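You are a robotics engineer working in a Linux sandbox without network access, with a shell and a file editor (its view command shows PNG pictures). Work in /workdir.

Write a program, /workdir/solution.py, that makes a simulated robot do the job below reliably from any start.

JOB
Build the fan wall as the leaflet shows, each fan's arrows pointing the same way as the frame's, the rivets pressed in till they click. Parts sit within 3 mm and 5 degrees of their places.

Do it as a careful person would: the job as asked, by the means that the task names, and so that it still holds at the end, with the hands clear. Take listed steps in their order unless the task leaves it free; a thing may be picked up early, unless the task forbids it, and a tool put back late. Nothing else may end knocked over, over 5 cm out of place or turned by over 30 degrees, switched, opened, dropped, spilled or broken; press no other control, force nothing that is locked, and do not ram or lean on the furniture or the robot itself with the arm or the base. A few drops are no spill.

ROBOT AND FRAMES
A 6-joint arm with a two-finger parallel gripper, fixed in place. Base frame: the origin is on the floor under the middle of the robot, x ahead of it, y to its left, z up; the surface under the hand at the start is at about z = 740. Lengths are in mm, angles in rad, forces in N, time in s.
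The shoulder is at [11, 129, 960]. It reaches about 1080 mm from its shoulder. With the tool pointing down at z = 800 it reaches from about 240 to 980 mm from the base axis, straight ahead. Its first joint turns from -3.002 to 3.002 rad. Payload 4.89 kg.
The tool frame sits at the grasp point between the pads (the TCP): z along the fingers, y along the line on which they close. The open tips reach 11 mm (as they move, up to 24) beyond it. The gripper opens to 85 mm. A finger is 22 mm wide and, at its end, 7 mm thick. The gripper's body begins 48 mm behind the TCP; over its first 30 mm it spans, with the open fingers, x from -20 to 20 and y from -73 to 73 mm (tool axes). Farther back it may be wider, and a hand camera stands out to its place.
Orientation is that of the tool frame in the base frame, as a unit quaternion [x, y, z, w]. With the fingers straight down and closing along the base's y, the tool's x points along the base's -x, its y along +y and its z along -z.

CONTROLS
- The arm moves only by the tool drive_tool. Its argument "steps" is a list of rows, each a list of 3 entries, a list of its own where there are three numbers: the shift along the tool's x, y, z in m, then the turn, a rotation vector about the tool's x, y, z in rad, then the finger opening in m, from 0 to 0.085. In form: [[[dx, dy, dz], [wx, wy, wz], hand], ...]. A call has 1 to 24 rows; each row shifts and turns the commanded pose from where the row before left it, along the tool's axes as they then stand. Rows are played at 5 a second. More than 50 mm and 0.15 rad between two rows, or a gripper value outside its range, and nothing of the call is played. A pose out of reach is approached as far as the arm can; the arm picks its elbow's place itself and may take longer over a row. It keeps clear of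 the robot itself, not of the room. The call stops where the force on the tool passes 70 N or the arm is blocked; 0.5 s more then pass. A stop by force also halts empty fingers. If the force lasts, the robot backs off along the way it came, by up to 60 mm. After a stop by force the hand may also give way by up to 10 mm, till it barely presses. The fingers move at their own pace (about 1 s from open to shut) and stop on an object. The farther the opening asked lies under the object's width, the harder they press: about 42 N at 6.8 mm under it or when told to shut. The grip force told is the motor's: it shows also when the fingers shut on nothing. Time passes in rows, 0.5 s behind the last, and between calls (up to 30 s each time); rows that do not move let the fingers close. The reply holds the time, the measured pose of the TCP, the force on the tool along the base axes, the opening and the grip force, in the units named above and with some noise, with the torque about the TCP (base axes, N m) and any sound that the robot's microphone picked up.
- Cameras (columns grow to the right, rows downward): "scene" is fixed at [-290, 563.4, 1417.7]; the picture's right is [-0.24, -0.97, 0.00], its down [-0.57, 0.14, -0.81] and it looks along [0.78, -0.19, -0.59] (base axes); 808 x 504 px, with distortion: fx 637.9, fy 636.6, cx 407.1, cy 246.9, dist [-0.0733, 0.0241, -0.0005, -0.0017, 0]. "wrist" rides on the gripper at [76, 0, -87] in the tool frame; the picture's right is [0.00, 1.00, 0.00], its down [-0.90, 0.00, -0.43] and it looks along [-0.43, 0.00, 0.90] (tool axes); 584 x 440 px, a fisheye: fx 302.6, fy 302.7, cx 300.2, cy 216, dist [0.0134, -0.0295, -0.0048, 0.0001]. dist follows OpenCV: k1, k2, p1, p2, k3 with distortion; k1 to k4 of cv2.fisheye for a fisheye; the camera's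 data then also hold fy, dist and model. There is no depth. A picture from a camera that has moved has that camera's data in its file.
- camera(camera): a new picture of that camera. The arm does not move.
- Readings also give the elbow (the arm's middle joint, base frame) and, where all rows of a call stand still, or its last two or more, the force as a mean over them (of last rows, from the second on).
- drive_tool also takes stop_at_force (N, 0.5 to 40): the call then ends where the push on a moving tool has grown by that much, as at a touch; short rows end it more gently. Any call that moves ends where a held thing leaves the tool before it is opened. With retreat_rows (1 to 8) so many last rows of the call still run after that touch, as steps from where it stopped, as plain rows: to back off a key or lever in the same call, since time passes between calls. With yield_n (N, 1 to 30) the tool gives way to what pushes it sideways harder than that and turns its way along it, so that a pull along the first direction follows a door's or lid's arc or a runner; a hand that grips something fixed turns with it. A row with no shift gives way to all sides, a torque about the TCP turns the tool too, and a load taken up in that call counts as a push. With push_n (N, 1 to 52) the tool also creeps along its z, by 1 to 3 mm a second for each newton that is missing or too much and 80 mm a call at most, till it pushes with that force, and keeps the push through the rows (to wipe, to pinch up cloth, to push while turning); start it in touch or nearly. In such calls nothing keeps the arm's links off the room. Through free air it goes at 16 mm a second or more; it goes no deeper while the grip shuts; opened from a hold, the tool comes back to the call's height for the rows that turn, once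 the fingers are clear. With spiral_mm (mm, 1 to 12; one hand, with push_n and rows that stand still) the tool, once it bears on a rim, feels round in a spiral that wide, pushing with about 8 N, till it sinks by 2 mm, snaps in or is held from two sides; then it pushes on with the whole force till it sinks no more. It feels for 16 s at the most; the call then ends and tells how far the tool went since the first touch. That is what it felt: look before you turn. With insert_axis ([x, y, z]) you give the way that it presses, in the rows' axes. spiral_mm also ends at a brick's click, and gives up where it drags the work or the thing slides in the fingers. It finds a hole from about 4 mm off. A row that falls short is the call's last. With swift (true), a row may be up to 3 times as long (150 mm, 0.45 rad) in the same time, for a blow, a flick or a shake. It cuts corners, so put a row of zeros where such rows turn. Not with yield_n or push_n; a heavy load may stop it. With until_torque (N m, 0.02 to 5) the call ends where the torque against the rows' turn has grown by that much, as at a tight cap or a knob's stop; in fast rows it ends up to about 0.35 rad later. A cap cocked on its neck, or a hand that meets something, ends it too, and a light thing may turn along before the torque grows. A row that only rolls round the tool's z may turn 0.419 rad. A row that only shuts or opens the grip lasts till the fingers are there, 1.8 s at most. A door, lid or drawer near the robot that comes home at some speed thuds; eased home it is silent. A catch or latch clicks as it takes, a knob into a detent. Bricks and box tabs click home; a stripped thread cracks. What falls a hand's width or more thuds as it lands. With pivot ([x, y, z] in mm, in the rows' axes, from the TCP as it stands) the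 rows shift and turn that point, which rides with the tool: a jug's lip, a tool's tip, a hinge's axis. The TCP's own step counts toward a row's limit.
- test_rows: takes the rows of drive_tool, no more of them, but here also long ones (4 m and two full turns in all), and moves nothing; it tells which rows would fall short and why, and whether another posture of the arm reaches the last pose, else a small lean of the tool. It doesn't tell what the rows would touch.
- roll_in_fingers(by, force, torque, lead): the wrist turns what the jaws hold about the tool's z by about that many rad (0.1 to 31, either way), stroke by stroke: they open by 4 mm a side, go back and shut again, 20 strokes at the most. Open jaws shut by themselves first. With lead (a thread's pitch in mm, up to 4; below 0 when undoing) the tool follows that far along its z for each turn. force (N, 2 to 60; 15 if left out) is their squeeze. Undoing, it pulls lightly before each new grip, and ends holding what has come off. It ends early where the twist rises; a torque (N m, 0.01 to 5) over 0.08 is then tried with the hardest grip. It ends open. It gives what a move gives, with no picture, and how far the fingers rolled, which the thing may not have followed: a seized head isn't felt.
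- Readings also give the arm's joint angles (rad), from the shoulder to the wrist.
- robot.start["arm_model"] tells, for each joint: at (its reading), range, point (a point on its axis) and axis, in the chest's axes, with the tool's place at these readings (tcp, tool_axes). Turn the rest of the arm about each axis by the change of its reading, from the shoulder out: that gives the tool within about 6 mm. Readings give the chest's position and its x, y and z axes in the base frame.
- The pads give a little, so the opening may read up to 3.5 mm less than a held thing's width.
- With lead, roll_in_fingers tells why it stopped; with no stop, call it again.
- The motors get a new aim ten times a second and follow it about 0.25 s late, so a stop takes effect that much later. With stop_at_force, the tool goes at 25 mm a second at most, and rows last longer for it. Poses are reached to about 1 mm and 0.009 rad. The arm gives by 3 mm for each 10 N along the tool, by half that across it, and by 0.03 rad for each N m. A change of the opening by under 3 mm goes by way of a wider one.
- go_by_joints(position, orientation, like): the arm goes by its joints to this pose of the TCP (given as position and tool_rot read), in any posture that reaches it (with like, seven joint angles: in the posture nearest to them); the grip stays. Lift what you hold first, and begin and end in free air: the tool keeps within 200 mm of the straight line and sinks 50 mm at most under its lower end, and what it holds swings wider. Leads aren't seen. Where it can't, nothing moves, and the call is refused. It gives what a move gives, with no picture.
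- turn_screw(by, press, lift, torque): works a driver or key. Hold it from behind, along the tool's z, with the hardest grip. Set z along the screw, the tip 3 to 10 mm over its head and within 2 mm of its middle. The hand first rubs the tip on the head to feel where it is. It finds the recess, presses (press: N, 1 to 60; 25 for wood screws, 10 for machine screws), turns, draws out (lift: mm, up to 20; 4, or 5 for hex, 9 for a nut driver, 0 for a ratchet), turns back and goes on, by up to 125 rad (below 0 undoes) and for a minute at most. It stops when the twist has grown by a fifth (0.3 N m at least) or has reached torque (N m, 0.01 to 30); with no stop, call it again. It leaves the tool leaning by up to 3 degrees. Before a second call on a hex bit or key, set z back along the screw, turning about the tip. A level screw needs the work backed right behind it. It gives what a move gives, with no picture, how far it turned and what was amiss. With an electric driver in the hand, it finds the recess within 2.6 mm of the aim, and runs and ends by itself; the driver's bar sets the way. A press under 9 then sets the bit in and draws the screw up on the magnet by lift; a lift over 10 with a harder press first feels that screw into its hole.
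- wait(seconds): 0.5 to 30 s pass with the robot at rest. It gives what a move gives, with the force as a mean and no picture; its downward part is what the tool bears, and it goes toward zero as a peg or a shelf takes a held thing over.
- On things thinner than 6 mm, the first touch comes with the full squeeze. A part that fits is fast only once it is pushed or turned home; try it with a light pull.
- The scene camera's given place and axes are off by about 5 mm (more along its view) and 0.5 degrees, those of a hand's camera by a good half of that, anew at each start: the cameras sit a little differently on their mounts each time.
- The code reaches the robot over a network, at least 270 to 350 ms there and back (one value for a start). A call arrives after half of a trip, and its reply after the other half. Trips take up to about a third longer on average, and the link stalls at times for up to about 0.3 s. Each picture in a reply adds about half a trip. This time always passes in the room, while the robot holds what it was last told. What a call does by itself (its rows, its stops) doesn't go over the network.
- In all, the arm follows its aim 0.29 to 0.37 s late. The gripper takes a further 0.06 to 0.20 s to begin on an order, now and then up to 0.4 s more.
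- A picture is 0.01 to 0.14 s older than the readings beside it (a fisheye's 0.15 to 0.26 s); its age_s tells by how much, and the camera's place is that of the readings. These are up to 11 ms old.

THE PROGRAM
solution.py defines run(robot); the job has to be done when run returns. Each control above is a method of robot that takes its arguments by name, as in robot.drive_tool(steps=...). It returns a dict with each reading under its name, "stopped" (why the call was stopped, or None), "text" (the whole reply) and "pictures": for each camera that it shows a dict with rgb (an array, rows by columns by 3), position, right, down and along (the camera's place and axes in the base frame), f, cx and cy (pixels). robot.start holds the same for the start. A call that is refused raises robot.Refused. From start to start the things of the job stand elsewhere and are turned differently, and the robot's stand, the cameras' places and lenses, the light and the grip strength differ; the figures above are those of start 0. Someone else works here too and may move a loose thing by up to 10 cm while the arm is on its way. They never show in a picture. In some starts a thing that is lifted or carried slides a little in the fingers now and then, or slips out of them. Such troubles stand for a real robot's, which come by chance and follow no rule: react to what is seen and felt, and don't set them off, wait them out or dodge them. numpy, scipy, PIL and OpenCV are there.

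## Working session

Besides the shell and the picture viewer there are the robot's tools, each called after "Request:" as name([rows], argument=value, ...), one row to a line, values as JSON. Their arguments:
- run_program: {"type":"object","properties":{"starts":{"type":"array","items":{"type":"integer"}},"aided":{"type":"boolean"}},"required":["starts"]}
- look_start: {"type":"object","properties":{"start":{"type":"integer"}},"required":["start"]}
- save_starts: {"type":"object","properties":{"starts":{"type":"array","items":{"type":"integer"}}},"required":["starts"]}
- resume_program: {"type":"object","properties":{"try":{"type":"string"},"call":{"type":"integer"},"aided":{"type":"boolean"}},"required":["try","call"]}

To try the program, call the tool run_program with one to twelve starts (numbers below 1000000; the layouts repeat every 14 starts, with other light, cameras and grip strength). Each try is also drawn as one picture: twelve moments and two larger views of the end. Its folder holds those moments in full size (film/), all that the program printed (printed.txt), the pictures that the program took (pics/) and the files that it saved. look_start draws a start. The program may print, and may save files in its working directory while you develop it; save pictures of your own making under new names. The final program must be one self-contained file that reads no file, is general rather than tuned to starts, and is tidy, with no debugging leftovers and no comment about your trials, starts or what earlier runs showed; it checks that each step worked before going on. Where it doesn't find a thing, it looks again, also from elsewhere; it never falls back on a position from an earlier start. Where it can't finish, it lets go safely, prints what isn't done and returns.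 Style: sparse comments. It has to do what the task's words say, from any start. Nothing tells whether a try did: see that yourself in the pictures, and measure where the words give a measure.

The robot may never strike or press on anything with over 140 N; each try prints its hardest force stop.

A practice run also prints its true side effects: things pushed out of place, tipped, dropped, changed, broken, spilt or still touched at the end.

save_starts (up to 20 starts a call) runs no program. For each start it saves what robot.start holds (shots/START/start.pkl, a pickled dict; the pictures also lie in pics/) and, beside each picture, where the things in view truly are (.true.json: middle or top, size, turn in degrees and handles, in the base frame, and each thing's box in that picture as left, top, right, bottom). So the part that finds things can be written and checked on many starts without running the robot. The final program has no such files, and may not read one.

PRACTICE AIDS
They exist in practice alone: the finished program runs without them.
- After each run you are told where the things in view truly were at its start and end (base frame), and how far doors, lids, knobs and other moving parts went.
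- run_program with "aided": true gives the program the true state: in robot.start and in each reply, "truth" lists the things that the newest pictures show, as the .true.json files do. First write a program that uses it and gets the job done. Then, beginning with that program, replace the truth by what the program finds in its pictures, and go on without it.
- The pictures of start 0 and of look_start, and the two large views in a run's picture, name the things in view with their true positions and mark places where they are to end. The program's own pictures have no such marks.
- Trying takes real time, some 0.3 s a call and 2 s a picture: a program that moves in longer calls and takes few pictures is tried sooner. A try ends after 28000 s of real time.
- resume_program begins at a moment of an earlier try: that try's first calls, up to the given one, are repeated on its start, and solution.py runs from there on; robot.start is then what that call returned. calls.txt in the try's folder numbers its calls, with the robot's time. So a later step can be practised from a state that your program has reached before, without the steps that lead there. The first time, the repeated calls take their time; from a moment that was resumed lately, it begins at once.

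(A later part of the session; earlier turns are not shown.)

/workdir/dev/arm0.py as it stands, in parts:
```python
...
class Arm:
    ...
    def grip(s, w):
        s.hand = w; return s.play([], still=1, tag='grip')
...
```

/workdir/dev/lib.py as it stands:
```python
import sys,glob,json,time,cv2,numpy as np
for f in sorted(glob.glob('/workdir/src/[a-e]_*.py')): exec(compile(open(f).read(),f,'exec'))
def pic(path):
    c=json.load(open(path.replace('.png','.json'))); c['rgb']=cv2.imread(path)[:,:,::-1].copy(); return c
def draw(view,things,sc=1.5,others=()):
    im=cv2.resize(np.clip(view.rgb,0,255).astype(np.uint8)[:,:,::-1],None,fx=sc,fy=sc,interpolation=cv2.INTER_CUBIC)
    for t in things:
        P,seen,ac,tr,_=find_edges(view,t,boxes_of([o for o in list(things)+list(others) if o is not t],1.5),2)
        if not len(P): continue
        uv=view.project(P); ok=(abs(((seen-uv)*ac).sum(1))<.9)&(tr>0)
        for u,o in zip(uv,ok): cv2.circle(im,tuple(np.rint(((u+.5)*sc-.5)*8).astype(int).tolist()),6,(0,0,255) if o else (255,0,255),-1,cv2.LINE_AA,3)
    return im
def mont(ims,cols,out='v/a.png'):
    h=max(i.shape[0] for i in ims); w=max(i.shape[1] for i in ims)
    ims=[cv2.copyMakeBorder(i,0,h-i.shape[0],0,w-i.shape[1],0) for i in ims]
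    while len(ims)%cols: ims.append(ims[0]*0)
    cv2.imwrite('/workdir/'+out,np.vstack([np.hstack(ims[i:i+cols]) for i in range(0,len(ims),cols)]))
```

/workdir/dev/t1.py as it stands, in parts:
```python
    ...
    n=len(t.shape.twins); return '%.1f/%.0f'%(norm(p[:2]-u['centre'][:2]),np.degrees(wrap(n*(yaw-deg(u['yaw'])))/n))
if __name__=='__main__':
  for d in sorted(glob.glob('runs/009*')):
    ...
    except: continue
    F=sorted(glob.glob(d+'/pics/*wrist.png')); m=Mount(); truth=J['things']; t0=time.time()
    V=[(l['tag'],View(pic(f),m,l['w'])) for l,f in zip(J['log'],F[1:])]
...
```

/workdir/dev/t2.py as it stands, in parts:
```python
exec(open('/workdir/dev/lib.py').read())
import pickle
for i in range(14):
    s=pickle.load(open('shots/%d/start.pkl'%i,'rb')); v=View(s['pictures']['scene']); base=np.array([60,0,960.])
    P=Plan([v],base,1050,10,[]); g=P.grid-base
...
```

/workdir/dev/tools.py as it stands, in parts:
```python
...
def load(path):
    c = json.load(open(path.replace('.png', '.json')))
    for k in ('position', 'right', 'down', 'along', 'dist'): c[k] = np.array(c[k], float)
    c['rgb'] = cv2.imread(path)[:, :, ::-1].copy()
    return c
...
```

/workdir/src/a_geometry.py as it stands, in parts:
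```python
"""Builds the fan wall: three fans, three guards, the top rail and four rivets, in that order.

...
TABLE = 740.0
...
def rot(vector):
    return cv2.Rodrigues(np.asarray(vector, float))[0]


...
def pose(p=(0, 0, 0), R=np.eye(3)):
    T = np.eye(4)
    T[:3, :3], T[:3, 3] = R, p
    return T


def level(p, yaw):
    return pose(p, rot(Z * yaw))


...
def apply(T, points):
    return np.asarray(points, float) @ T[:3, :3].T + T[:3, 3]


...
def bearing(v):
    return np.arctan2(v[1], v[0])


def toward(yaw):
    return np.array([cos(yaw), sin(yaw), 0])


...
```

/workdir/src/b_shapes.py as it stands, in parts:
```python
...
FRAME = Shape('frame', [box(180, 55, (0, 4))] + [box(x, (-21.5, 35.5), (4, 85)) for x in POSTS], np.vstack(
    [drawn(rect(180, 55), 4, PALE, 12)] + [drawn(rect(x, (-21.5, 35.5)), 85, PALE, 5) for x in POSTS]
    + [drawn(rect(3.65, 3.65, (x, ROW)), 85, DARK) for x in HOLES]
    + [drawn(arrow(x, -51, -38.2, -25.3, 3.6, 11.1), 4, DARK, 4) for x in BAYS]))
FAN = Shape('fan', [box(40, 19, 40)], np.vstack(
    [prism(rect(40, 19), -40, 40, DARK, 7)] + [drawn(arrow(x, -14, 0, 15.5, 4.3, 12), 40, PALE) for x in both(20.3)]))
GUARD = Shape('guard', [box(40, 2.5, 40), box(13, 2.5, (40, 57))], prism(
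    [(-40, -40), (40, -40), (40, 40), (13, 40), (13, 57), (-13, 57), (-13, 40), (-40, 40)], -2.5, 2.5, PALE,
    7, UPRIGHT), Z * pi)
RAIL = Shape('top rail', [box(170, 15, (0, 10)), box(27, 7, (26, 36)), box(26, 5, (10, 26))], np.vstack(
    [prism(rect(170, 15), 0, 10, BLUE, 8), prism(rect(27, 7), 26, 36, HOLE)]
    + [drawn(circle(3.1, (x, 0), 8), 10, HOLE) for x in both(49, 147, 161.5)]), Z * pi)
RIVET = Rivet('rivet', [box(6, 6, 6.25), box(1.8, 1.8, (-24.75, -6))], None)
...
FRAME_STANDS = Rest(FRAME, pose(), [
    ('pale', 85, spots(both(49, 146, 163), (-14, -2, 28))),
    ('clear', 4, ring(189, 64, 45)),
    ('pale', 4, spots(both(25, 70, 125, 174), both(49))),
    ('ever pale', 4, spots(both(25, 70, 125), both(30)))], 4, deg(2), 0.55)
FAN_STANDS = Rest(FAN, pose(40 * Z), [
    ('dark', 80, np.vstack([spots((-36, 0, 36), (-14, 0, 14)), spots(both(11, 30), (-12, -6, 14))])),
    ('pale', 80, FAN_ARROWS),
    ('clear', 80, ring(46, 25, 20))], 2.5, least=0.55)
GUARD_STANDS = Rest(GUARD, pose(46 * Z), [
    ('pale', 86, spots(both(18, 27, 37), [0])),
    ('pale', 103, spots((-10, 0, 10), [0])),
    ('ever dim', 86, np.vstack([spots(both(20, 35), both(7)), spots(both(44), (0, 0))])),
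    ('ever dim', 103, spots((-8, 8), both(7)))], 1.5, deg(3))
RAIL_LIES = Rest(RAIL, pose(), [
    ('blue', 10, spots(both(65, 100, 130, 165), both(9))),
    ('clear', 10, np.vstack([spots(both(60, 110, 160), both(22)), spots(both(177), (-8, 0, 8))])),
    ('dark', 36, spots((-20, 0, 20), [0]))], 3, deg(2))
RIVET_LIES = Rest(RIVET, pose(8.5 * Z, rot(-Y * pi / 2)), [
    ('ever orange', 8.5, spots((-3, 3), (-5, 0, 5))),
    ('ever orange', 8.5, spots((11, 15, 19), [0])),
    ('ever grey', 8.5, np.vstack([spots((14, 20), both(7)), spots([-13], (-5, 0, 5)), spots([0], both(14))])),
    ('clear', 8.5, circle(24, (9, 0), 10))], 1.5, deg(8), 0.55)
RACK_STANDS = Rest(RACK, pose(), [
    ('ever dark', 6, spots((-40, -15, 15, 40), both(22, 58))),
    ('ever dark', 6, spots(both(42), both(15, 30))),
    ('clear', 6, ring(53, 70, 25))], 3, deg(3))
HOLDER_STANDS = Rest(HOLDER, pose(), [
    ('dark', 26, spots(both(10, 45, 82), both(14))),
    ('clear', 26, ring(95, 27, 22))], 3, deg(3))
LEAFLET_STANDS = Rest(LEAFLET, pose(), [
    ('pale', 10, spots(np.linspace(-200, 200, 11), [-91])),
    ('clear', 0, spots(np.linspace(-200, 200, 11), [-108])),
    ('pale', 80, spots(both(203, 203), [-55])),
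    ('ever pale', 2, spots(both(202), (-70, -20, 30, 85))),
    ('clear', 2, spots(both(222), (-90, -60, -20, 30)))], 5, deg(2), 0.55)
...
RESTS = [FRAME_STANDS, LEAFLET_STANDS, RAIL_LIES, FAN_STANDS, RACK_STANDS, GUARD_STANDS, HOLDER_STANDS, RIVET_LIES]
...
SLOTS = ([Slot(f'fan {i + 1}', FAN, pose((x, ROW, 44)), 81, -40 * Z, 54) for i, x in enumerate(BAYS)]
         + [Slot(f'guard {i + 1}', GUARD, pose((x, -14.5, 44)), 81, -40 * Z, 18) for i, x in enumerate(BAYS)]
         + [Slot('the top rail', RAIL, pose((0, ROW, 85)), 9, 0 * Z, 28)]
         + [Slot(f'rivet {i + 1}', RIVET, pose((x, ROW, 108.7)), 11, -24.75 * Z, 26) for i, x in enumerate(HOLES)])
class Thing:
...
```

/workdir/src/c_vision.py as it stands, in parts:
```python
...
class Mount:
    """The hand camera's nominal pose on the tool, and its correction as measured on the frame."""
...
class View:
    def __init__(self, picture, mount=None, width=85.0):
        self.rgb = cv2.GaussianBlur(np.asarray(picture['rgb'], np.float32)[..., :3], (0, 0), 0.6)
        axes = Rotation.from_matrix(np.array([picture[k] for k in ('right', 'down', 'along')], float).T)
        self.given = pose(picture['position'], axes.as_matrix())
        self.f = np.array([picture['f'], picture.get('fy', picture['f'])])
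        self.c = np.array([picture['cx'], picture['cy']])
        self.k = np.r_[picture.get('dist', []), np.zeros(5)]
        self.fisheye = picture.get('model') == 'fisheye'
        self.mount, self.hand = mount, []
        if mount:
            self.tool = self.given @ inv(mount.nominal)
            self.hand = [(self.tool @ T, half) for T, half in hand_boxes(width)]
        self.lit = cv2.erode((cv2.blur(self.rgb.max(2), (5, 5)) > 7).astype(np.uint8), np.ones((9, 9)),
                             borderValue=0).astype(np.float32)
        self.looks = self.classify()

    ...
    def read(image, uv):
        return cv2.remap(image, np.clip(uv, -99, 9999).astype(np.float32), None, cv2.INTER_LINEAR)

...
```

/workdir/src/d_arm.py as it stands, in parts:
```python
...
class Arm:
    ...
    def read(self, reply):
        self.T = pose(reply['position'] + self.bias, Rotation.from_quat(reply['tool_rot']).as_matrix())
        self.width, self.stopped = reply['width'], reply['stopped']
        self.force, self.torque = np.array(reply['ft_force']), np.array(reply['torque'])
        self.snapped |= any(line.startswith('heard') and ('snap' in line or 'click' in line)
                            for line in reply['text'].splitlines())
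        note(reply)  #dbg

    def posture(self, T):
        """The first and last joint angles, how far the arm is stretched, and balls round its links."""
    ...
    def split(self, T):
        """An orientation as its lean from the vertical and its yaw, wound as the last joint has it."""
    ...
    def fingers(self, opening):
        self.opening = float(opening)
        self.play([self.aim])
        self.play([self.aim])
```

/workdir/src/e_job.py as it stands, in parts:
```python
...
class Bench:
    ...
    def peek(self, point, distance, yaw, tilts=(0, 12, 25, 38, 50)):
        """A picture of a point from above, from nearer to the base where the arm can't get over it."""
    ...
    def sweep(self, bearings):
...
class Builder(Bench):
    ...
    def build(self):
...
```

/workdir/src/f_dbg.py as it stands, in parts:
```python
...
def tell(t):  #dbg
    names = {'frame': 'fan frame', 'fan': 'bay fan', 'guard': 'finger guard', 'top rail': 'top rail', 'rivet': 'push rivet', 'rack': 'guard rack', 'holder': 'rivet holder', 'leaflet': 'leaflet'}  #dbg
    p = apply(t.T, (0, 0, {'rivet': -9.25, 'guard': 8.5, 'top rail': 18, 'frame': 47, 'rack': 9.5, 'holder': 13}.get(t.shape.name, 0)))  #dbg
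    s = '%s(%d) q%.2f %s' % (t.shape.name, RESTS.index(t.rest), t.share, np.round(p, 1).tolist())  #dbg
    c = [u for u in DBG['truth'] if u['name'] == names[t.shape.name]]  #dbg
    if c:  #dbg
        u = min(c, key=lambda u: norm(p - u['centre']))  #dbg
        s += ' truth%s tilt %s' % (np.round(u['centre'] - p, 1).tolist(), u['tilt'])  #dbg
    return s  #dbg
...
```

```bash
cd /workdir; cat > dev/fake.py <<'E'
exec(open('/workdir/dev/lib.py').read())
import pickle
LOG=[]
def log(*a): LOG.append(' '.join(str(np.round(x,1).tolist() if isinstance(x,np.ndarray) else x) for x in a))
def note(r): pass
def seen(*a): pass
def tell(t): return '%s %s'%(t.shape.name,t.T[:3,3].round())
def layout(i):
    T=[]
    fs=[json.load(open(f)) for f in glob.glob('shots/%d/pics/*.true.json'%i)]
    for d in glob.glob('runs/009_start%d/log.json'%(i+14)): fs.append(json.load(open(d)))
    for J in fs:
        for t in (J['things'] if isinstance(J,dict) else J):
            if not any(u['name']==t['name'] and norm(np.subtract(u['centre'],t['centre']))<12 for u in T): T.append(t)
    R={'fan frame':FRAME_STANDS,'bay fan':FAN_STANDS,'finger guard':GUARD_STANDS,'top rail':RAIL_LIES,'push rivet':RIVET_LIES,'guard rack':RACK_STANDS,'rivet holder':HOLDER_STANDS,'leaflet':LEAFLET_STANDS}
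    out=[]
    for t in T:
        if t['name'] not in R: continue
        r=R[t['name']]; y=deg(t['yaw']); p=np.array(t['centre'][:2]+[740.])
        if r is RIVET_LIES: y+=pi/2; p-=9.25*toward(y)
        out.append(Thing(r,level(p,y)@r.T))
    return out
class Fake:
    Refused=ValueError
    def __init__(s,i):
        s.start=pickle.load(open('shots/%d/start.pkl'%i,'rb')); s.T=pose(s.start['position'],Rotation.from_quat(s.start['tool_rot']).as_matrix()); s.rows=0; s.b=None
    def drive_tool(s,steps,**k):
        for d,w,h in steps:
            assert norm(d)<=.05 and norm(w)<=.15,(d,w)
            s.T=s.T@pose(np.array(d)*1000,rot(w)); s.rows+=1
            if not s.b.arm.posture(s.T): log('!! UNREACHABLE',s.T[:3,3])
        return dict(position=s.T[:3,3].copy(),tool_rot=Rotation.from_matrix(s.T[:3,:3]).as_quat(),width=h*1000 or s.b.w,stopped=None,ft_force=[0,0,0],torque=[0,0,0],text='heard: snap')
class B(Builder):
    w=0
    def look(s): return None
    def locate(s,*a): pass
    def confirm(s,*a): pass
    def measure_hold(s,*a): pass
    def inspect(s,p): return True
    def room_on_mat(s,p):
        f=s.frame.T; rail=s.rail0; n=f[:3,1]*np.sign(f[:3,1]@(f[:3,3]-s.arm.base))
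        return min(100,((p[:,:3]-rail)@n).min()+40)
    def find_holes(s,slot): assert s.peek(apply(s.frame.T, slot.T[:3, 3]), 190, -pi / 2)
    def pick(s,part,grip): s.w=grip.width; super().pick(part,grip)
    def set_down(s,stop,grip):
        f=s.arm.feel; s.arm.feel=lambda by,force: f(by*.6,force) and False
        super().set_down(stop,grip); s.arm.feel=f
    def take_stock(s,*a): raise SystemError('no plan')
    def survey(s):
        s.arm.fingers(85); s.ahead=bearing(s.frame.T[:3,3]-s.arm.base); s.middle=(s.arm.base+720*toward(s.ahead))*(1,1,0)+TABLE*Z
        s.sweep(s.ahead+deg(np.arange(-48,49,16))); c=s.frame.T[:3,3]+50*Z
        n=[len(s.peek(c,270,y)) for y in deg([120,30,-60,-150])]+[len(s.peek(c,280,-pi/2,(35,45)))]
        if min(n)==0: log('!! cal',n)
        return True
def go(i,things=None):
    r=Fake(i); b=r.b=B(r); b.things=things or layout(i); b.frame=next(t for t in b.things if t.shape is FRAME); b.rail0=next(t for t in b.things if t.shape is RAIL).T[:3,3]
    LOG.clear(); t0=time.time()
    try: left=[s.name for s in b.build()]
    except SystemError as e: left=[l for l in LOG if l.startswith('==')][-1]+' no plan; loose %s'%[tell(t) for t in b.things if not t.slot and t.shape in (FAN,GUARD,RIVET)]
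    print(i,len(b.things),'left',left,'rows',r.rows,'%.0fs'%(time.time()-t0),'stops',sum(l.startswith('  plan') and not l.endswith('None') for l in LOG),'short',[l.split()[3] for l in LOG if l.startswith('  travel') and 'short 0.0' not in l],[l for l in LOG if '!!' in l][:3])
if __name__=='__main__':
    for i in map(int,sys.argv[1].split(',')):
        go(i)
        if len(sys.argv)>2: print('\n'.join(l for l in LOG if l.split()[0] in sys.argv[2:]))
E
(python dev/fake.py 0,1,2,3,4,5,6 > /tmp/o1 2>&1 & python dev/fake.py 7,8,9,10,11,12,13 > /tmp/o2 2>&1; wait); cat /tmp/o1 /tmp/o2 | cut -c1-330 | uniq
```

```text
0 14 left [] rows 1374 4s stops 1 short [] []
1 15 left [] rows 1670 5s stops 3 short [] []
2 15 left [] rows 1290 4s stops 0 short [] []
3 15 left [] rows 1453 6s stops 2 short [] []
4 15 left [] rows 1399 5s stops 1 short [] []
5 14 left [] rows 1266 4s stops 0 short [] []
6 15 left [] rows 1393 4s stops 0 short [] []
7 15 left [] rows 1509 8s stops 3 short [] []
8 15 left [] rows 1313 6s stops 1 short [] []
9 14 left [] rows 1423 6s stops 2 short [] []
10 15 left [] rows 1606 8s stops 3 short [] []
11 12 left [] rows 1518 6s stops 3 short [] []
12 15 left [] rows 1421 5s stops 1 short [] []
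13 15 left [] rows 1411 5s stops 0 short [] []
```

Request:
run_program(starts=[2,0], aided=true)

```text
start 2: the program ran to its end; ended at 263 s after 122 calls; force stops 0; side effects: fw fan0 is still touched; picture: runs/010_start2/film.png
truly, at the start (base frame, mm): fan frame middle [579.0, 482.0, 787.0], turned -43.0 degrees; bay fan middle [233.0, 778.0, 780.0], turned 106.0 degrees; finger guard middle [701.0, 235.0, 794.0], turned -53.0 degrees; bay fan middle [358.0, 623.0, 780.0], turned -102.0 degrees; finger guard middle [737.0, 262.0, 794.0], turned -53.0 degrees; bay fan middle [407.0, 717.0, 780.0], turned 146.0 degrees; finger guard middle [773.0, 290.0, 794.0], turned -53.0 degrees; top rail middle [407.0, 390.0, 758.0], turned -41.0 degrees; push rivet middle [628.0, 110.0, 748.0], turned -100.0 degrees; push rivet middle [851.0, 317.0, 748.0], turned -81.0 degrees; push rivet middle [571.0, 316.0, 748.0], turned -109.0 degrees; push rivet middle [791.0, 151.0, 748.0], turned 92.0 degrees
truly, at the end (base frame, mm): fan frame middle [579.0, 482.0, 787.0], turned -44.0 degrees; bay fan middle [540.0, 448.0, 889.0], turned -137.0 degrees; finger guard middle [701.0, 235.0, 794.0], turned -53.0 degrees; bay fan middle [358.0, 623.0, 780.0], turned -102.0 degrees; finger guard middle [737.0, 262.0, 794.0], turned -53.0 degrees; bay fan middle [516.0, 559.0, 784.0], turned -44.0 degrees; finger guard middle [773.0, 290.0, 794.0], turned -53.0 degrees; top rail middle [407.0, 390.0, 758.0], turned -41.0 degrees; push rivet middle [628.0, 110.0, 748.0], turned -100.0 degrees; push rivet middle [851.0, 317.0, 748.0], turned -81.0 degrees; push rivet middle [571.0, 316.0, 748.0], turned -109.0 degrees; push rivet middle [791.0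, 151.0, 748.0], turned 92.0 degrees; leaflet middle [712.0, 662.0, 873.0], turned -47.0 degrees; guard rack middle [737.0, 262.0, 749.0], turned -53.0 degrees; rivet holder middle [661.0, 166.0, 753.0], turned -45.0 degrees
fan 2 the frame is not where it was
Not done: fan 2, fan 3, guard 1, guard 2, guard 3, the top rail, rivet 1, rivet 2, rivet 3, rivet 4

start 0: the program ran to its end; ended at 232 s after 102 calls; force stops 0; side effects: fw fan1 is still touched; picture: runs/010_start0/film.png
truly, at the start (base frame, mm): fan frame middle [498.0, 481.0, 787.0], turned -42.0 degrees; bay fan middle [258.0, 613.0, 780.0], turned -109.0 degrees; finger guard middle [750.0, 186.0, 794.0], turned -21.0 degrees; bay fan middle [470.0, 725.0, 780.0], turned 57.0 degrees; finger guard middle [766.0, 228.0, 794.0], turned -21.0 degrees; bay fan middle [531.0, 622.0, 780.0], turned -30.0 degrees; finger guard middle [782.0, 270.0, 794.0], turned -21.0 degrees; top rail middle [389.0, 399.0, 758.0], turned -50.0 degrees; push rivet middle [549.0, 247.0, 748.0], turned -109.0 degrees; push rivet middle [569.0, 174.0, 748.0], turned -168.0 degrees; push rivet middle [717.0, 411.0, 748.0], turned 71.0 degrees; push rivet middle [893.0, 369.0, 748.0], turned 105.0 degrees; rivet holder middle [661.0, 166.0, 753.0], turned -45.0 degrees; guard rack middle [766.0, 228.0, 749.0], turned -21.0 degrees
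truly, at the end (base frame, mm): fan frame middle [498.0, 481.0, 787.0], turned -42.0 degrees; bay fan middle [433.0, 555.0, 784.0], turned -42.0 degrees; finger guard middle [750.0, 186.0, 794.0], turned -21.0 degrees; bay fan middle [462.0, 442.0, 881.0], turned 48.0 degrees; finger guard middle [766.0, 228.0, 794.0], turned -21.0 degrees; bay fan middle [531.0, 622.0, 780.0], turned -30.0 degrees; finger guard middle [782.0, 270.0, 794.0], turned -21.0 degrees; top rail middle [389.0, 399.0, 758.0], turned -50.0 degrees; push rivet middle [549.0, 247.0, 748.0], turned -109.0 degrees; push rivet middle [569.0, 174.0, 748.0], turned -168.0 degrees; push rivet middle [893.0, 369.0, 748.0], turned 105.0 degrees; leaflet middle [769.0, 640.0, 873.0], turned -41.0 degrees; rivet holder middle [661.0, 166.0, 753.0], turned -45.0 degrees; guard rack middle [766.0, 228.0, 749.0], turned -21.0 degrees
fan 2 the frame has been moved
Not done: fan 2, fan 3, guard 1, guard 2, guard 3, the top rail, rivet 1, rivet 2, rivet 3, rivet 4
```

```bash
cd /workdir; cut -c1-190 runs/010_start2/log.txt | sed -n '18,200p'; grep -v '^    ' runs/010_start0/log.txt | tail -32 | cut -c1-200
cat > dev/show.py <<'E'
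exec(open('/workdir/dev/lib.py').read())
import pickle
def load(d):
    L=[]; f=open(d+'/looks.pkl','rb')
    while True:
        try: L.append(pickle.load(f))
        except EOFError: break
    F=[p for p in sorted(glob.glob(d+'/pics/*wrist.png'),key=lambda p:int(p.split('/')[-1].split('_')[0])) if '/000_' not in p]
    return L,F
def state(d,n):
    L,F=load(d); l=L[n-1]; m=Mount(); m.fix=l['fix']; v=View(pic(F[n-1]),m,l['w'])
    T=[Thing(RESTS[r],t) for r,t,s in l['things']]
    for t,(r,_,s) in zip(T,l['things']): t.slot=s and next(x for x in SLOTS if x.name==s)
    return v,T,l
if __name__=='__main__':
    sc=float(sys.argv[1]); ims=[]; d=None; raw=False
    for a in sys.argv[2:]:
        if a=='raw': raw=True; continue
        if not a.isdigit(): d=glob.glob('runs/'+a)[0]; continue
        v,T,l=state(d,int(a)); im=draw(v,[] if raw else T,sc); cv2.putText(im,d[5:]+' '+a,(5,15),0,.5,(0,255,255),1); ims.append(im)
    mont(ims,min(len(ims),int(3.3/sc)))
E
python dev/show.py 1.1 010_start2 13 14 15 16 19 20
```

```text
    1  at [690.6, 381.6, 1144.9] err [0.9, 0.2, 0.7] [0.9, 1.0, -6.1] F [-0.4, 0.4, -0.3] M [-1.0, -2.0, 2.0] w 85.4
  look 3 t 16.6 bias [-0.1, 1.2, -0.2]
  travel 0 short 0.0 to [560.3, 540.2, 1144.2]
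    6  at [559.2, 540.3, 1145.8] err [-1.0, 0.1, 1.6] [3.4, -3.1, -0.5] F [-0.6, -0.5, -0.3] M [3.0, -2.0, -2.0] w 85.4
   >> ['mean force: [0.04, 0.43, 0.44]']
    1  at [559.4, 540.1, 1145.8] err [-0.8, -0.1, 1.6] [4.0, -1.2, -0.5] F [1.2, 0.5, -0.6] M [-1.0, 4.0, -2.0] w 85.4
  look 4 t 20.6 bias [-0.1, 1.2, -0.2]
  travel 0 short 0.0 to [392.0, 657.1, 1144.2]
    6  at [392.3, 659.1, 1145.5] err [0.3, 2.0, 1.2] [-2.9, 0.7, -0.2] F [0.0, 1.5, -0.2] M [-1.0, 5.0, 0.0] w 85.4
   >> ['mean force: [0.0, 0.08, 0.18]']
    1  at [392.4, 659.0, 1145.5] err [0.4, 1.9, 1.2] [-2.9, 0.7, -0.2] F [0.0, -0.6, 0.6] M [0.0, 1.0, 5.0] w 85.4
  look 5 t 24.5 bias [-0.1, 1.1, -0.2]
  travel 0 short 0.0 to [198.0, 723.2, 1144.2]
    6  at [197.8, 724.7, 1143.7] err [-0.3, 1.5, -0.5] [-0.7, -2.4, -1.4] F [0.5, 0.0, -0.4] M [-3.0, -2.0, -2.0] w 85.4
   >> ['mean force: [0.01, -0.21, -0.15]']
    1  at [198.1, 724.6, 1143.7] err [0.0, 1.4, -0.5] [-0.7, -2.4, -1.4] F [0.3, -1.3, -0.4] M [2.0, -2.0, -3.0] w 85.4
  look 6 t 28.4 bias [-0.1, 1.1, -0.1]
  travel 0 short 0.0 to [-6.6, 733.2, 1144.2]
    6  at [-6.5, 734.1, 1145.7] err [0.1, 0.9, 1.4] [-0.3, -3.9, -0.1] F [0.7, -0.7, 0.3] M [1.0, 0.0, -2.0] w 85.4
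   >> ['mean force: [0.09, -0.01, -0.16]']
    1  at [-6.4, 734.1, 1145.8] err [0.2, 0.9, 1.5] [-0.3, -3.9, -0.1] F [-0.2, -0.8, -0.8] M [-2.0, -3.0, 3.0] w 85.4
  look 7 t 32.3 bias [-0.1, 1.1, -0.1]
  travel 0 short 0.0 to [623.0, 468.1, 953.2]
    24  at [622.9, 470.3, 952.3] err [-0.1, 2.2, -0.9] [-0.2, 0.9, -2.3] F [-0.3, -0.3, -1.1] M [-3.0, 1.0, 0.0] w 85.4
   >> ['mean force: [0.05, 0.11, 0.14]']
    1  at [623.0, 470.2, 952.1] err [0.0, 2.1, -1.1] [-0.5, -0.8, -2.7] F [-0.2, 0.2, -0.4] M [-3.0, 0.0, 5.0] w 85.4
  look 8 t 57.3 bias [-0.2, 1.1, -0.0]
  travel 0 short 0.0 to [563.0, 436.3, 953.2]
    16  at [562.2, 437.4, 952.3] err [-0.8, 1.2, -1.0] [-0.7, -0.6, -0.8] F [-0.6, 0.2, -0.4] M [0.0, 1.0, 1.0] w 85.4
   >> ['mean force: [-0.23, 0.07, 0.11]']
    1  at [562.3, 437.5, 952.3] err [-0.7, 1.3, -1.0] [-0.7, -0.9, 2.0] F [0.2, -0.1, 0.0] M [1.0, 1.0, 3.0] w 85.4
  look 9 t 63.4 bias [-0.2, 1.1, -0.0]
  travel 0 short 0.0 to [531.2, 496.2, 953.2]
    16  at [531.2, 497.8, 953.3] err [0.1, 1.6, 0.1] [2.5, 0.8, -2.1] F [1.2, 0.2, 0.0] M [0.0, 1.0, 1.0] w 85.4
   >> ['mean force: [-0.14, -0.09, 0.11]']
    1  at [531.3, 497.7, 953.4] err [0.2, 1.5, 0.2] [2.5, 0.8, -2.1] F [-0.7, -0.4, -0.2] M [1.0, 1.0, 1.0] w 85.4
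  look 10 t 69.3 bias [-0.2, 1.2, -0.0]
  travel 0 short 0.0 to [591.1, 528.1, 953.2]
    16  at [591.0, 529.6, 952.6] err [-0.1, 1.5, -0.6] [6.0, -2.9, 1.0] F [-0.2, -0.1, -0.6] M [0.0, 2.0, -2.0] w 85.4
   >> ['mean force: [-0.02, 0.13, 0.19]']
    1  at [591.1, 529.6, 952.7] err [0.0, 1.5, -0.5] [6.0, -2.9, 1.0] F [0.2, 1.4, 0.5] M [0.0, 1.0, 1.0] w 85.4
  look 11 t 75.1 bias [-0.2, 1.1, -0.0]
  travel 0 short 0.0 to [468.7, 454.0, 930.6]
    15  at [469.0, 455.9, 930.4] err [0.4, 1.9, -0.3] [-3.6, -4.5, -6.6] F [1.1, -0.5, 0.4] M [0.0, 0.0, 0.0] w 85.4
   >> ['mean force: [-0.24, -0.11, 0.2]']
    1  at [469.0, 455.9, 930.3] err [0.4, 1.9, -0.4] [-2.3, -2.3, -7.8] F [0.8, 0.0, 0.1] M [5.0, 1.0, 3.0] w 85.4
  look 12 t 81.0 bias [-0.2, 1.1, -0.0]
calibrated 0.96 5 [1.2, 0.9, -0.6] [0.1, 1.0, 0.9] frame(0) q0.95 [578.5, 483.1, 786.9] truth[0.5, -1.1, 0.1] tilt 0
  stock top rail(2) q0.79 [406.9, 391.2, 758.0] truth[0.1, -1.2, 0.0] tilt 0
  stock fan(3) q0.98 [407.1, 718.8, 780.0] truth[-0.1, -1.8, -0.0] tilt 0
  stock fan(3) q0.98 [233.5, 779.8, 780.0] truth[-0.5, -1.8, 0.0] tilt 0
  stock fan(3) q0.93 [357.7, 625.0, 780.0] truth[0.3, -2.0, -0.0] tilt 0
  stock rack(4) q0.78 [737.4, 263.8, 749.5] truth[-0.4, -1.8, -0.5] tilt 0
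  stock guard(5) q0.06 [543.8, 94.2, 794.5] truth[157.2, 140.8, -0.5] tilt 0
  stock guard(5) q0.03 [574.5, 65.8, 794.5] truth[126.5, 169.2, -0.5] tilt 0
  stock holder(6) q0.95 [660.8, 168.3, 753.0] truth[0.2, -2.3, 0.0] tilt 0
  stock rivet(7) q0.90 [571.9, 317.3, 748.5] truth[-0.9, -1.3, -0.5] tilt 90
  stock rivet(7) q0.82 [851.3, 319.5, 748.5] truth[-0.3, -2.5, -0.5] tilt 90
  stock rivet(7) q0.81 [628.0, 113.2, 748.5] truth[0.0, -3.2, -0.5] tilt 90
  stock rivet(7) q0.69 [790.6, 151.9, 748.5] truth[0.4, -0.9, -0.5] tilt 90
== fan 1
  plan fan(3) q0.98 [407.1, 718.8, 780.0] truth[-0.1, -1.8, -0.0] tilt 0 w 38 cost 0.0 z [0.0, 0.0, -1.0] None
   >> ['mean force: [-0.08, 0.12, 0.07]']
    1  at [468.9, 455.9, 930.3] err [0.2, 1.9, -0.4] [-2.3, -2.3, -7.8] F [0.6, 0.4, 0.6] M [1.0, 4.0, 1.0] w 58.7
   >> ['mean force: [0.12, -0.05, -0.13]']
    1  at [468.9, 455.9, 930.3] err [0.2, 1.9, -0.4] [-2.3, -2.3, -7.8] F [0.0, -0.7, 0.2] M [1.0, -2.0, 1.0] w 58.7
  travel 0 short 0.0 to [407.0, 718.8, 895.4]
    9  at [409.1, 719.5, 894.7] err [2.1, 0.7, -0.7] [-1.4, 2.5, -5.9] F [0.7, 0.5, -0.3] M [-1.0, 5.0, 1.0] w 58.7
   >> ['mean force: [0.0, 0.02, 0.09]']
    1  at [409.4, 719.3, 894.9] err [2.4, 0.5, -0.5] [-1.4, 2.5, -5.9] F [0.2, -0.5, 0.0] M [0.0, 0.0, 1.0] w 58.7
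  look 13 t 118.0 bias [-0.2, 1.1, -0.0]
  confirm fan(3) q0.99 [406.5, 718.7, 780.0] truth[0.5, -1.7, 0.0] tilt 0 moved 0.6
    3  at [408.2, 720.2, 852.0] err [1.7, 1.5, -0.4] [-1.5, 2.5, -3.7] F [-0.1, -1.2, 0.0] M [1.0, 0.0, 0.0] w 58.7
   >> ['mean force: [-0.07, -0.24, 0.04]']
    1  at [408.2, 720.2, 852.1] err [1.7, 1.5, -0.3] [-1.5, 2.5, -3.7] F [0.1, 1.1, 0.2] M [2.0, -1.0, 0.0] w 58.7
  look 14 t 121.4 bias [-0.2, 1.1, -0.0]
  confirm fan(3) q0.95 [406.5, 718.5, 780.0] truth[0.5, -1.5, 0.0] tilt 0 moved 0.2
  confirm fan(3) q0.94 [406.5, 718.6, 780.0] truth[0.5, -1.6, 0.0] tilt 0 moved 0.1
    2  at [406.1, 718.6, 846.4] err [1.3, 1.6, -0.3] [-1.7, 2.1, -4.6] F [-0.5, -0.3, 0.3] M [1.0, -3.0, 1.0] w 58.7
    7 {'stop_at_force': 7} at [406.6, 718.9, 822.8] err [1.4, 2.0, 0.2] [-1.7, 2.1, -4.6] F [-0.2, -0.3, 0.7] M [6.0, 1.0, 0.0] w 58.7
    2  at [405.6, 718.3, 820.3] err [0.5, 1.8, 0.1] [-1.7, 2.1, -4.6] F [-0.3, -0.5, 0.4] M [2.0, -2.0, -1.0] w 58.7
    1  at [406.4, 718.5, 820.2] err [0.7, 1.8, -0.1] [-1.7, 2.1, -4.6] F [0.0, -0.6, 1.0] M [-1.0, -4.0, 1.0] w 58.7
   >> ['mean force: [0.09, 0.09, 0.09]']
    1  at [406.4, 718.5, 820.3] err [0.7, 1.8, 0.0] [-1.7, 2.1, -4.6] F [-0.5, -0.4, -0.2] M [0.0, 8.0, 2.0] w 37.9
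   >> ['mean force: [0.22, 0.08, 0.16]']
    1  at [406.4, 718.5, 820.3] err [0.7, 1.8, 0.0] [-1.7, 2.1, -4.6] F [1.4, -0.4, -0.3] M [-2.0, 2.0, 2.0] w 37.9
    5 {'stop_at_force': 25} at [406.5, 718.4, 840.0] err [0.8, 1.7, -0.3] [-1.7, 2.1, -4.6] F [0.1, -0.2, -2.2] M [2.0, -5.0, 1.0] w 37.9
  travel 0 short 0.0 to [515.4, 559.0, 925.3]
    24  at [502.2, 580.6, 950.1] err [1.1, 1.1, -0.2] [-6.8, 2.7, 0.3] F [0.6, 0.5, -1.9] M [1.0, 1.0, -1.0] w 37.9
    6  at [514.4, 559.6, 923.2] err [-1.0, 0.7, -2.1] [-1.4, -0.5, -2.4] F [0.4, 0.3, -1.5] M [-2.0, 4.0, 1.0] w 37.9
   >> ['mean force: [0.2, 0.33, -1.66]']
    1  at [514.4, 559.6, 923.6] err [-1.0, 0.7, -1.7] [-1.4, -0.5, -4.2] F [-0.5, 0.0, -1.7] M [-1.0, 0.0, -1.0] w 37.9
  look 15 t 142.1 bias [-0.2, 1.1, 0.0]
  hold 1 fan(3) q0.86 [514.0, 560.1, 883.1] truth[-0.0, -1.1, -0.1] tilt 0 shift [-0.6, -0.1, 0.5] [-0.1, 1.9, -4.6]
  confirm frame(0) q0.58 [578.6, 483.1, 786.9] truth[0.4, -1.1, 0.1] tilt 0 moved 0.1
    2  at [515.6, 558.8, 920.3] err [-0.3, 0.4, -1.5] [-2.8, -1.8, -0.5] F [-0.2, 1.0, -1.5] M [-2.0, -1.0, -1.0] w 37.9
    2  at [516.3, 559.1, 909.9] err [0.1, 1.2, -1.3] [-2.8, -1.8, -0.5] F [0.6, 0.2, -1.4] M [0.0, -5.0, -1.0] w 37.9
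    1  at [516.3, 559.1, 909.9] err [0.6, 1.6, -1.3] [-2.8, -1.8, -0.5] F [-0.7, 0.1, -1.0] M [-2.0, 2.0, -2.0] w 37.9
    1  at [515.3, 557.9, 910.6] err [0.0, 0.8, -0.5] [-2.8, -1.8, -0.5] F [-0.1, -0.4, -1.0] M [0.0, 2.0, -2.0] w 37.9
    1  at [516.2, 559.3, 909.4] err [0.6, 1.7, -1.0] [-2.8, -1.8, -0.5] F [0.5, 0.4, -1.4] M [0.0, -1.0, 5.0] w 37.9
    1  at [515.4, 558.3, 910.3] err [0.1, 1.2, -0.4] [-2.8, -1.8, -0.5] F [0.3, -0.6, -1.7] M [-2.0, 0.0, 1.0] w 37.9
    1  at [515.1, 558.1, 909.7] err [-0.4, 0.8, -0.6] [-2.8, -1.8, -0.5] F [0.1, -0.3, -1.4] M [0.0, -2.0, 0.0] w 37.9
    1  at [516.2, 558.2, 910.0] err [0.2, 0.5, -0.4] [-2.8, -1.8, -0.5] F [0.3, -0.4, -3.3] M [0.0, -1.0, 3.0] w 37.9
    3 {'stop_at_force': 4} at [516.7, 558.7, 903.4] err [0.7, 1.0, 5.0] [-2.8, -1.8, -0.5] F [0.7, -0.3, -1.9] M [5.0, 3.0, -2.0] w 37.9
  entry (0, 0) False left 78.6 fan(3) q0.00 [516.4, 559.2, 862.6] truth[-2.4, -0.2, 20.4] tilt 0
    2  at [515.7, 558.6, 909.8] err [-0.3, 0.9, -0.4] [-2.8, -1.8, -0.5] F [0.2, -0.4, -1.9] M [2.0, -3.0, -3.0] w 37.9
    2  at [517.0, 558.0, 910.2] err [-0.3, 1.6, 0.1] [-2.8, -1.8, -0.5] F [-0.5, -0.3, -1.5] M [-2.0, 0.0, 1.0] w 37.9
    1  at [517.0, 558.0, 910.2] err [-0.1, 1.9, 0.4] [-2.8, -1.8, -0.5] F [0.6, -0.2, -2.4] M [-4.0, 1.0, 0.0] w 37.9
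    1  at [517.0, 556.8, 909.6] err [0.0, 1.1, 0.1] [-2.8, -1.8, -0.5] F [0.0, 0.1, -1.1] M [1.0, 4.0, -2.0] w 37.9
    1  at [517.0, 558.1, 910.0] err [0.1, 1.8, 0.4] [-2.8, -1.8, -0.5] F [0.3, 0.1, -2.2] M [-1.0, -1.0, 1.0] w 37.9
    1  at [517.3, 557.0, 909.4] err [0.6, 1.1, -0.1] [-2.8, -1.8, -0.5] F [-0.3, 0.4, -1.7] M [-2.0, 1.0, -3.0] w 37.9
    1  at [516.8, 558.0, 909.7] err [0.4, 1.7, -0.0] [-2.8, -1.8, -0.5] F [-0.2, 0.0, -0.9] M [8.0, 1.0, 0.0] w 37.9
    1  at [517.2, 557.1, 910.3] err [0.8, 1.1, 0.5] [-2.8, -1.8, -0.5] F [-0.7, 0.0, -2.1] M [0.0, -1.0, 1.0] w 37.9
    3 {'stop_at_force': 4} at [517.0, 558.1, 904.1] err [0.6, 2.1, 6.3] [-1.3, 1.9, 1.3] F [-1.0, 1.6, -1.2] M [12.0, 1.0, 6.0] w 37.9
  entry (1.5, 0) False left 79.3 fan(3) q0.00 [516.5, 558.7, 863.3] truth[-2.5, 0.3, 19.7] tilt 0
    2  at [517.3, 556.7, 909.9] err [0.9, 0.7, 0.6] [-2.8, -1.8, -1.3] F [0.0, 0.4, -1.8] M [1.0, 2.0, 8.0] w 37.9
    2  at [514.3, 559.6, 909.6] err [0.4, 1.0, 0.4] [-2.8, -1.8, -1.3] F [-0.7, -0.4, -1.5] M [1.0, -3.0, -3.0] w 37.9
    3 {'stop_at_force': 4} at [514.2, 559.6, 905.3] err [0.3, 1.0, 8.1] [-2.8, -1.8, -0.5] F [-0.1, 0.3, -1.2] M [-4.0, 1.0, -2.0] w 37.9
  entry (-1.5, 0) False left 80.5 fan(3) q0.00 [513.9, 560.1, 864.5] truth[0.1, -1.1, 18.5] tilt 0
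    2  at [514.4, 559.9, 909.2] err [0.5, 1.3, -0.1] [-2.8, -1.8, -1.3] F [0.6, 0.2, -2.0] M [-1.0, 1.0, -1.0] w 37.9
    2  at [516.7, 560.3, 909.6] err [0.3, 2.1, -0.3] [-2.8, -1.8, -1.3] F [-0.6, -0.6, -2.0] M [1.0, -2.0, -1.0] w 37.9
    1  at [516.8, 559.3, 910.5] err [0.4, 1.6, 0.5] [-2.8, -1.8, -1.3] F [-0.3, 0.0, -1.0] M [-1.0, 0.0, 3.0] w 37.9
    1  at [517.0, 559.4, 909.4] err [0.6, 1.4, -0.1] [-2.8, -1.8, -1.3] F [0.6, -0.3, -2.4] M [0.0, 1.0, 1.0] w 37.9
    3 {'stop_at_force': 4} at [516.9, 559.1, 897.6] err [0.5, 1.1, 0.1] [-4.6, -1.0, -0.5] F [-1.0, -1.0, -1.9] M [-7.0, 6.0, 5.0] w 37.9
  entry (0, 1.5) True left 72.8 fan(3) q0.00 [516.5, 559.5, 856.8] truth[-2.5, -0.5, 26.2] tilt 0
    20 {'stop_at_force': 10} at [517.1, 559.1, 824.4] err [0.7, 1.1, 4.7] [-0.9, -2.5, -1.3] F [-0.5, -0.3, 0.5] M [0.0, -3.0, -2.0] w 37.9
  seated, left -0.4 fan(3) q0.00 [516.8, 559.7, 783.6] truth[-2.8, -0.7, 99.4] tilt 0
    2  at [516.6, 559.7, 825.5] err [0.2, 1.7, -0.3] [-4.6, -1.0, -1.3] F [-1.0, -3.0, -2.2] M [0.0, 3.0, -6.0] w 37.9
   >> ['mean force: [-0.31, -0.46, -0.48]']
    1  at [516.6, 559.7, 825.5] err [0.2, 1.7, -0.3] [-4.6, -1.0, -1.3] F [0.0, 0.1, 0.8] M [-1.0, 3.0, 1.0] w 54.3
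   >> ['mean force: [-0.12, 0.08, -0.03]']
    1  at [516.6, 559.7, 825.5] err [0.2, 1.7, -0.3] [-4.6, -1.0, -1.3] F [0.8, 0.1, -0.2] M [1.0, -1.0, 0.0] w 54.3
    2  at [516.5, 559.8, 844.1] err [0.1, 1.8, -1.7] [-4.6, -1.0, -1.3] F [0.1, -0.2, 0.0] M [1.0, -5.0, 3.0] w 54.3
    3  at [516.7, 558.8, 889.8] err [0.3, 0.8, -1.0] [-4.6, -1.0, -1.3] F [-0.7, -0.7, 0.2] M [1.0, 1.0, 1.0] w 54.3
   >> ['mean force: [0.2, 0.0, 0.24]']
    1  at [516.8, 558.9, 889.7] err [0.4, 0.9, -1.1] [-4.6, -1.0, -1.3] F [0.2, -1.0, 0.4] M [1.0, 2.0, 1.0] w 54.3
  look 16 t 189.7 bias [-0.2, 1.1, 0.0]
  inspect fan(3) q0.90 [516.0, 560.4, 783.0] truth[-0.0, -1.4, 1.0] tilt 0 off [-0.5, 1.4, -1.0] 0.008
== fan 2
  plan fan(3) q0.98 [233.5, 779.8, 780.0] truth[-0.5, -1.8, 0.0] tilt 0 w 38 cost 0.0 z [0.0, 0.0, -1.0] None
   >> ['mean force: [-0.17, 0.17, 0.07]']
    1  at [516.8, 558.9, 889.8] err [0.4, 0.9, -1.0] [-4.6, -1.0, -1.3] F [0.7, -0.1, -0.6] M [3.0, 5.0, 0.0] w 58.3
   >> ['mean force: [-0.02, -0.32, -0.11]']
    1  at [516.8, 558.9, 889.7] err [0.4, 0.9, -1.1] [-4.6, -1.0, -1.3] F [0.5, 0.3, -1.0] M [1.0, 5.0, 2.0] w 58.3
  travel 0 short 0.0 to [233.5, 779.8, 895.4]
    24  at [274.3, 748.8, 895.1] err [0.4, 0.7, 0.4] [-1.1, -1.8, 2.4] F [-0.7, 1.1, 1.4] M [-1.0, -1.0, 3.0] w 58.3
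    5  at [233.7, 782.4, 896.5] err [0.2, 2.6, 1.1] [5.6, 0.9, 2.4] F [-0.2, 0.0, -0.2] M [2.0, -1.0, -3.0] w 58.3
   >> ['mean force: [0.17, -0.18, -0.14]']
    1  at [233.8, 782.3, 896.5] err [0.3, 2.5, 1.1] [5.6, 0.9, 2.4] F [0.7, -0.1, 0.0] M [-4.0, 0.0, 0.0] w 58.3
  look 17 t 202.2 bias [-0.2, 1.1, 0.0]
  confirm fan(3) q0.92 [233.3, 779.5, 780.0] truth[-0.3, -1.5, 0.0] tilt 0 moved 0.4
    3  at [234.8, 782.4, 853.4] err [1.5, 2.9, 1.0] [5.5, 0.9, 4.4] F [0.1, 0.1, -0.1] M [0.0, -1.0, -3.0] w 58.3
   >> ['mean force: [-0.08, 0.01, -0.05]']
    1  at [234.7, 782.5, 853.5] err [1.4, 3.0, 1.1] [5.5, 0.9, 4.4] F [0.6, 1.0, -0.5] M [0.0, -1.0, -1.0] w 58.3
  look 18 t 205.4 bias [-0.2, 1.1, -0.0]
  confirm fan(3) q0.91 [233.1, 779.3, 780.0] truth[-0.1, -1.3, 0.0] tilt 0 moved 0.3
  confirm fan(3) q0.88 [233.2, 779.4, 780.0] truth[-0.2, -1.4, 0.0] tilt 0 moved 0.1
    2  at [233.3, 778.6, 846.5] err [1.6, 2.2, 1.3] [6.8, -0.4, -1.2] F [0.9, -0.5, 0.4] M [0.0, -2.0, 1.0] w 58.3
    7 {'stop_at_force': 7} at [231.9, 779.0, 821.8] err [0.3, 1.8, 0.7] [5.2, 0.8, 0.4] F [-0.7, -0.4, -0.2] M [0.0, -3.0, 3.0] w 58.3
    2  at [233.0, 779.2, 821.0] err [0.2, 1.6, 1.4] [5.2, 0.8, 0.4] F [0.5, -0.2, 0.3] M [-1.0, -3.0, -2.0] w 58.3
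   >> ['mean force: [0.23, -0.14, 0.25]']
    1  at [233.1, 779.2, 821.1] err [0.3, 1.6, 1.5] [5.2, 0.8, 0.4] F [0.7, -0.2, 1.1] M [-3.0, 2.0, -1.0] w 37.8
   >> ['mean force: [0.17, 0.22, 0.14]']
    1  at [233.1, 779.2, 821.1] err [0.3, 1.6, 1.5] [5.2, 0.8, 0.4] F [0.2, -0.1, -0.2] M [1.0, 1.0, 3.0] w 37.8
    5 {'stop_at_force': 25} at [234.1, 780.1, 840.9] err [1.3, 2.5, 1.3] [5.2, 0.8, 0.4] F [0.4, -0.2, -1.3] M [2.0, 1.0, 1.0] w 37.8
  travel 0 short 0.0 to [586.7, 491.9, 926.1]
    24  at [487.0, 575.9, 950.6] err [1.4, 2.4, -0.6] [-0.3, -0.8, -4.4] F [-0.1, -0.2, -1.7] M [1.0, -6.0, 1.0] w 37.8
    11  at [585.6, 492.6, 925.4] err [-1.1, 0.7, -0.7] [-3.6, 0.5, -5.8] F [0.6, 0.1, -1.8] M [-1.0, 2.0, 2.0] w 37.8
   >> ['mean force: [-0.25, 0.09, -1.71]']
    1  at [585.7, 492.6, 925.9] err [-1.0, 0.7, -0.2] [-1.7, -0.2, -5.8] F [-0.1, 0.0, -1.3] M [-1.0, -4.0, -1.0] w 37.8
  look 19 t 226.8 bias [-0.2, 1.1, 0.0]
  hold 1 fan(3) q0.87 [585.6, 492.7, 884.6] truth[0.4, -1.7, 0.4] tilt 0 shift [-0.4, -0.1, 0.6] [0.9, 6.9, -3.2]
  confirm frame(0) q0.56 [579.0, 483.6, 786.9] truth[-0.0, -1.6, 0.1] tilt 0 moved 0.6
  sought frame(0) q0.33 [583.4, 479.5, 787.0] truth[-4.4, 2.5, 0.0] tilt 0
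  travel 0 short 0.0 to [450.1, 450.7, 888.7]
    24  at [488.1, 463.9, 945.3] err [1.6, 2.2, -1.5] [4.9, 1.2, -0.1] F [-0.7, -0.1, -1.7] M [-4.0, 4.0, 3.0] w 37.8
    12  at [450.9, 452.6, 886.9] err [0.8, 1.9, -1.7] [-2.6, 0.6, -0.8] F [0.0, 0.4, -1.1] M [-3.0, 6.0, -1.0] w 37.8
   >> ['mean force: [-0.01, -0.07, -1.84]']
    1  at [451.3, 452.4, 887.0] err [1.2, 1.7, -1.6] [-4.3, 1.5, -1.2] F [-0.5, -0.6, -2.3] M [-2.0, 4.0, 2.0] w 37.8
  look 20 t 239.0 bias [-0.1, 1.1, 0.0]
  sought frame(0) q0.55 [579.0, 483.5, 787.0] truth[0.0, -1.5, 0.0] tilt 0
  travel 0 short 0.0 to [548.6, 372.1, 902.6]
    24  at [530.7, 388.8, 951.1] err [1.0, 1.5, -0.7] [-0.3, 2.7, 0.4] F [0.5, 0.5, -2.2] M [-3.0, 8.0, -4.0] w 37.8
  plan fan(3) q0.95 [470.8, 725.7, 780.0] truth[-0.8, -0.7, 0.0] tilt 0 w 38 cost 0.0 z [0.0, 0.0, -1.0] None
   >> ['mean force: [0.05, -0.03, 0.12]']
   >> ['mean force: [0.11, -0.03, 0.13]']
  travel 0 short 0.0 to [470.8, 725.7, 895.4]
   >> ['mean force: [0.04, 0.25, 0.33]']
  look 17 t 170.6 bias [0.9, 0.6, -0.0]
  confirm fan(3) q0.89 [470.8, 725.2, 780.0] truth[-0.8, -0.2, 0.0] tilt 0 moved 0.6
   >> ['mean force: [0.42, -0.13, 0.11]']
  look 18 t 173.9 bias [0.9, 0.6, 0.0]
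  confirm fan(3) q0.87 [471.0, 725.7, 780.0] truth[-1.0, -0.7, 0.0] tilt 0 moved 0.6
  confirm fan(3) q0.89 [470.9, 725.5, 780.0] truth[-0.9, -0.5, 0.0] tilt 0 moved 0.2
   >> ['mean force: [-0.15, 0.28, 0.0]']
   >> ['mean force: [0.17, 0.15, 0.18]']
  travel 0 short 0.0 to [507.6, 490.4, 925.3]
   >> ['mean force: [0.27, -0.11, -1.38]']
  look 19 t 191.0 bias [0.9, 0.6, 0.0]
  hold 1 fan(3) q0.81 [509.0, 490.9, 885.0] truth[-1.0, 0.1, -0.0] tilt 0 shift [-0.5, -0.2, 0.5] [-2.8, 4.0, -0.6]
  confirm frame(0) q0.58 [499.0, 481.9, 786.8] truth[-1.0, -0.9, 0.2] tilt 0 moved 0.5
  sought frame(0) q0.26 [419.2, 553.1, 787.0] truth[78.8, -72.1, 0.0] tilt 0
  travel 0 short 0.0 to [374.0, 438.9, 888.7]
   >> ['mean force: [-0.36, -0.13, -1.88]']
  look 20 t 197.7 bias [0.9, 0.6, 0.0]
  sought frame(0) q0.43 [498.8, 481.7, 787.0] truth[-0.8, -0.7, 0.0] tilt 0
  travel 0 short 0.0 to [478.5, 368.5, 902.6]
   >> ['mean force: [-0.01, 0.27, -1.84]']
  look 21 t 221.0 bias [0.9, 0.6, 0.0]
  sought frame(0) q0.18 [493.5, 486.8, 787.0] truth[4.5, -5.8, 0.0] tilt 0
  travel 0 short 0.0 to [456.4, 434.4, 928.7]
   >> ['mean force: [-0.08, 0.03, -1.74]']
  look 22 t 231.2 bias [0.9, 0.6, -0.0]
  sought frame(0) q0.62 [499.0, 481.9, 786.9] truth[-1.0, -0.9, 0.1] tilt 0
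!! the frame has been moved
```

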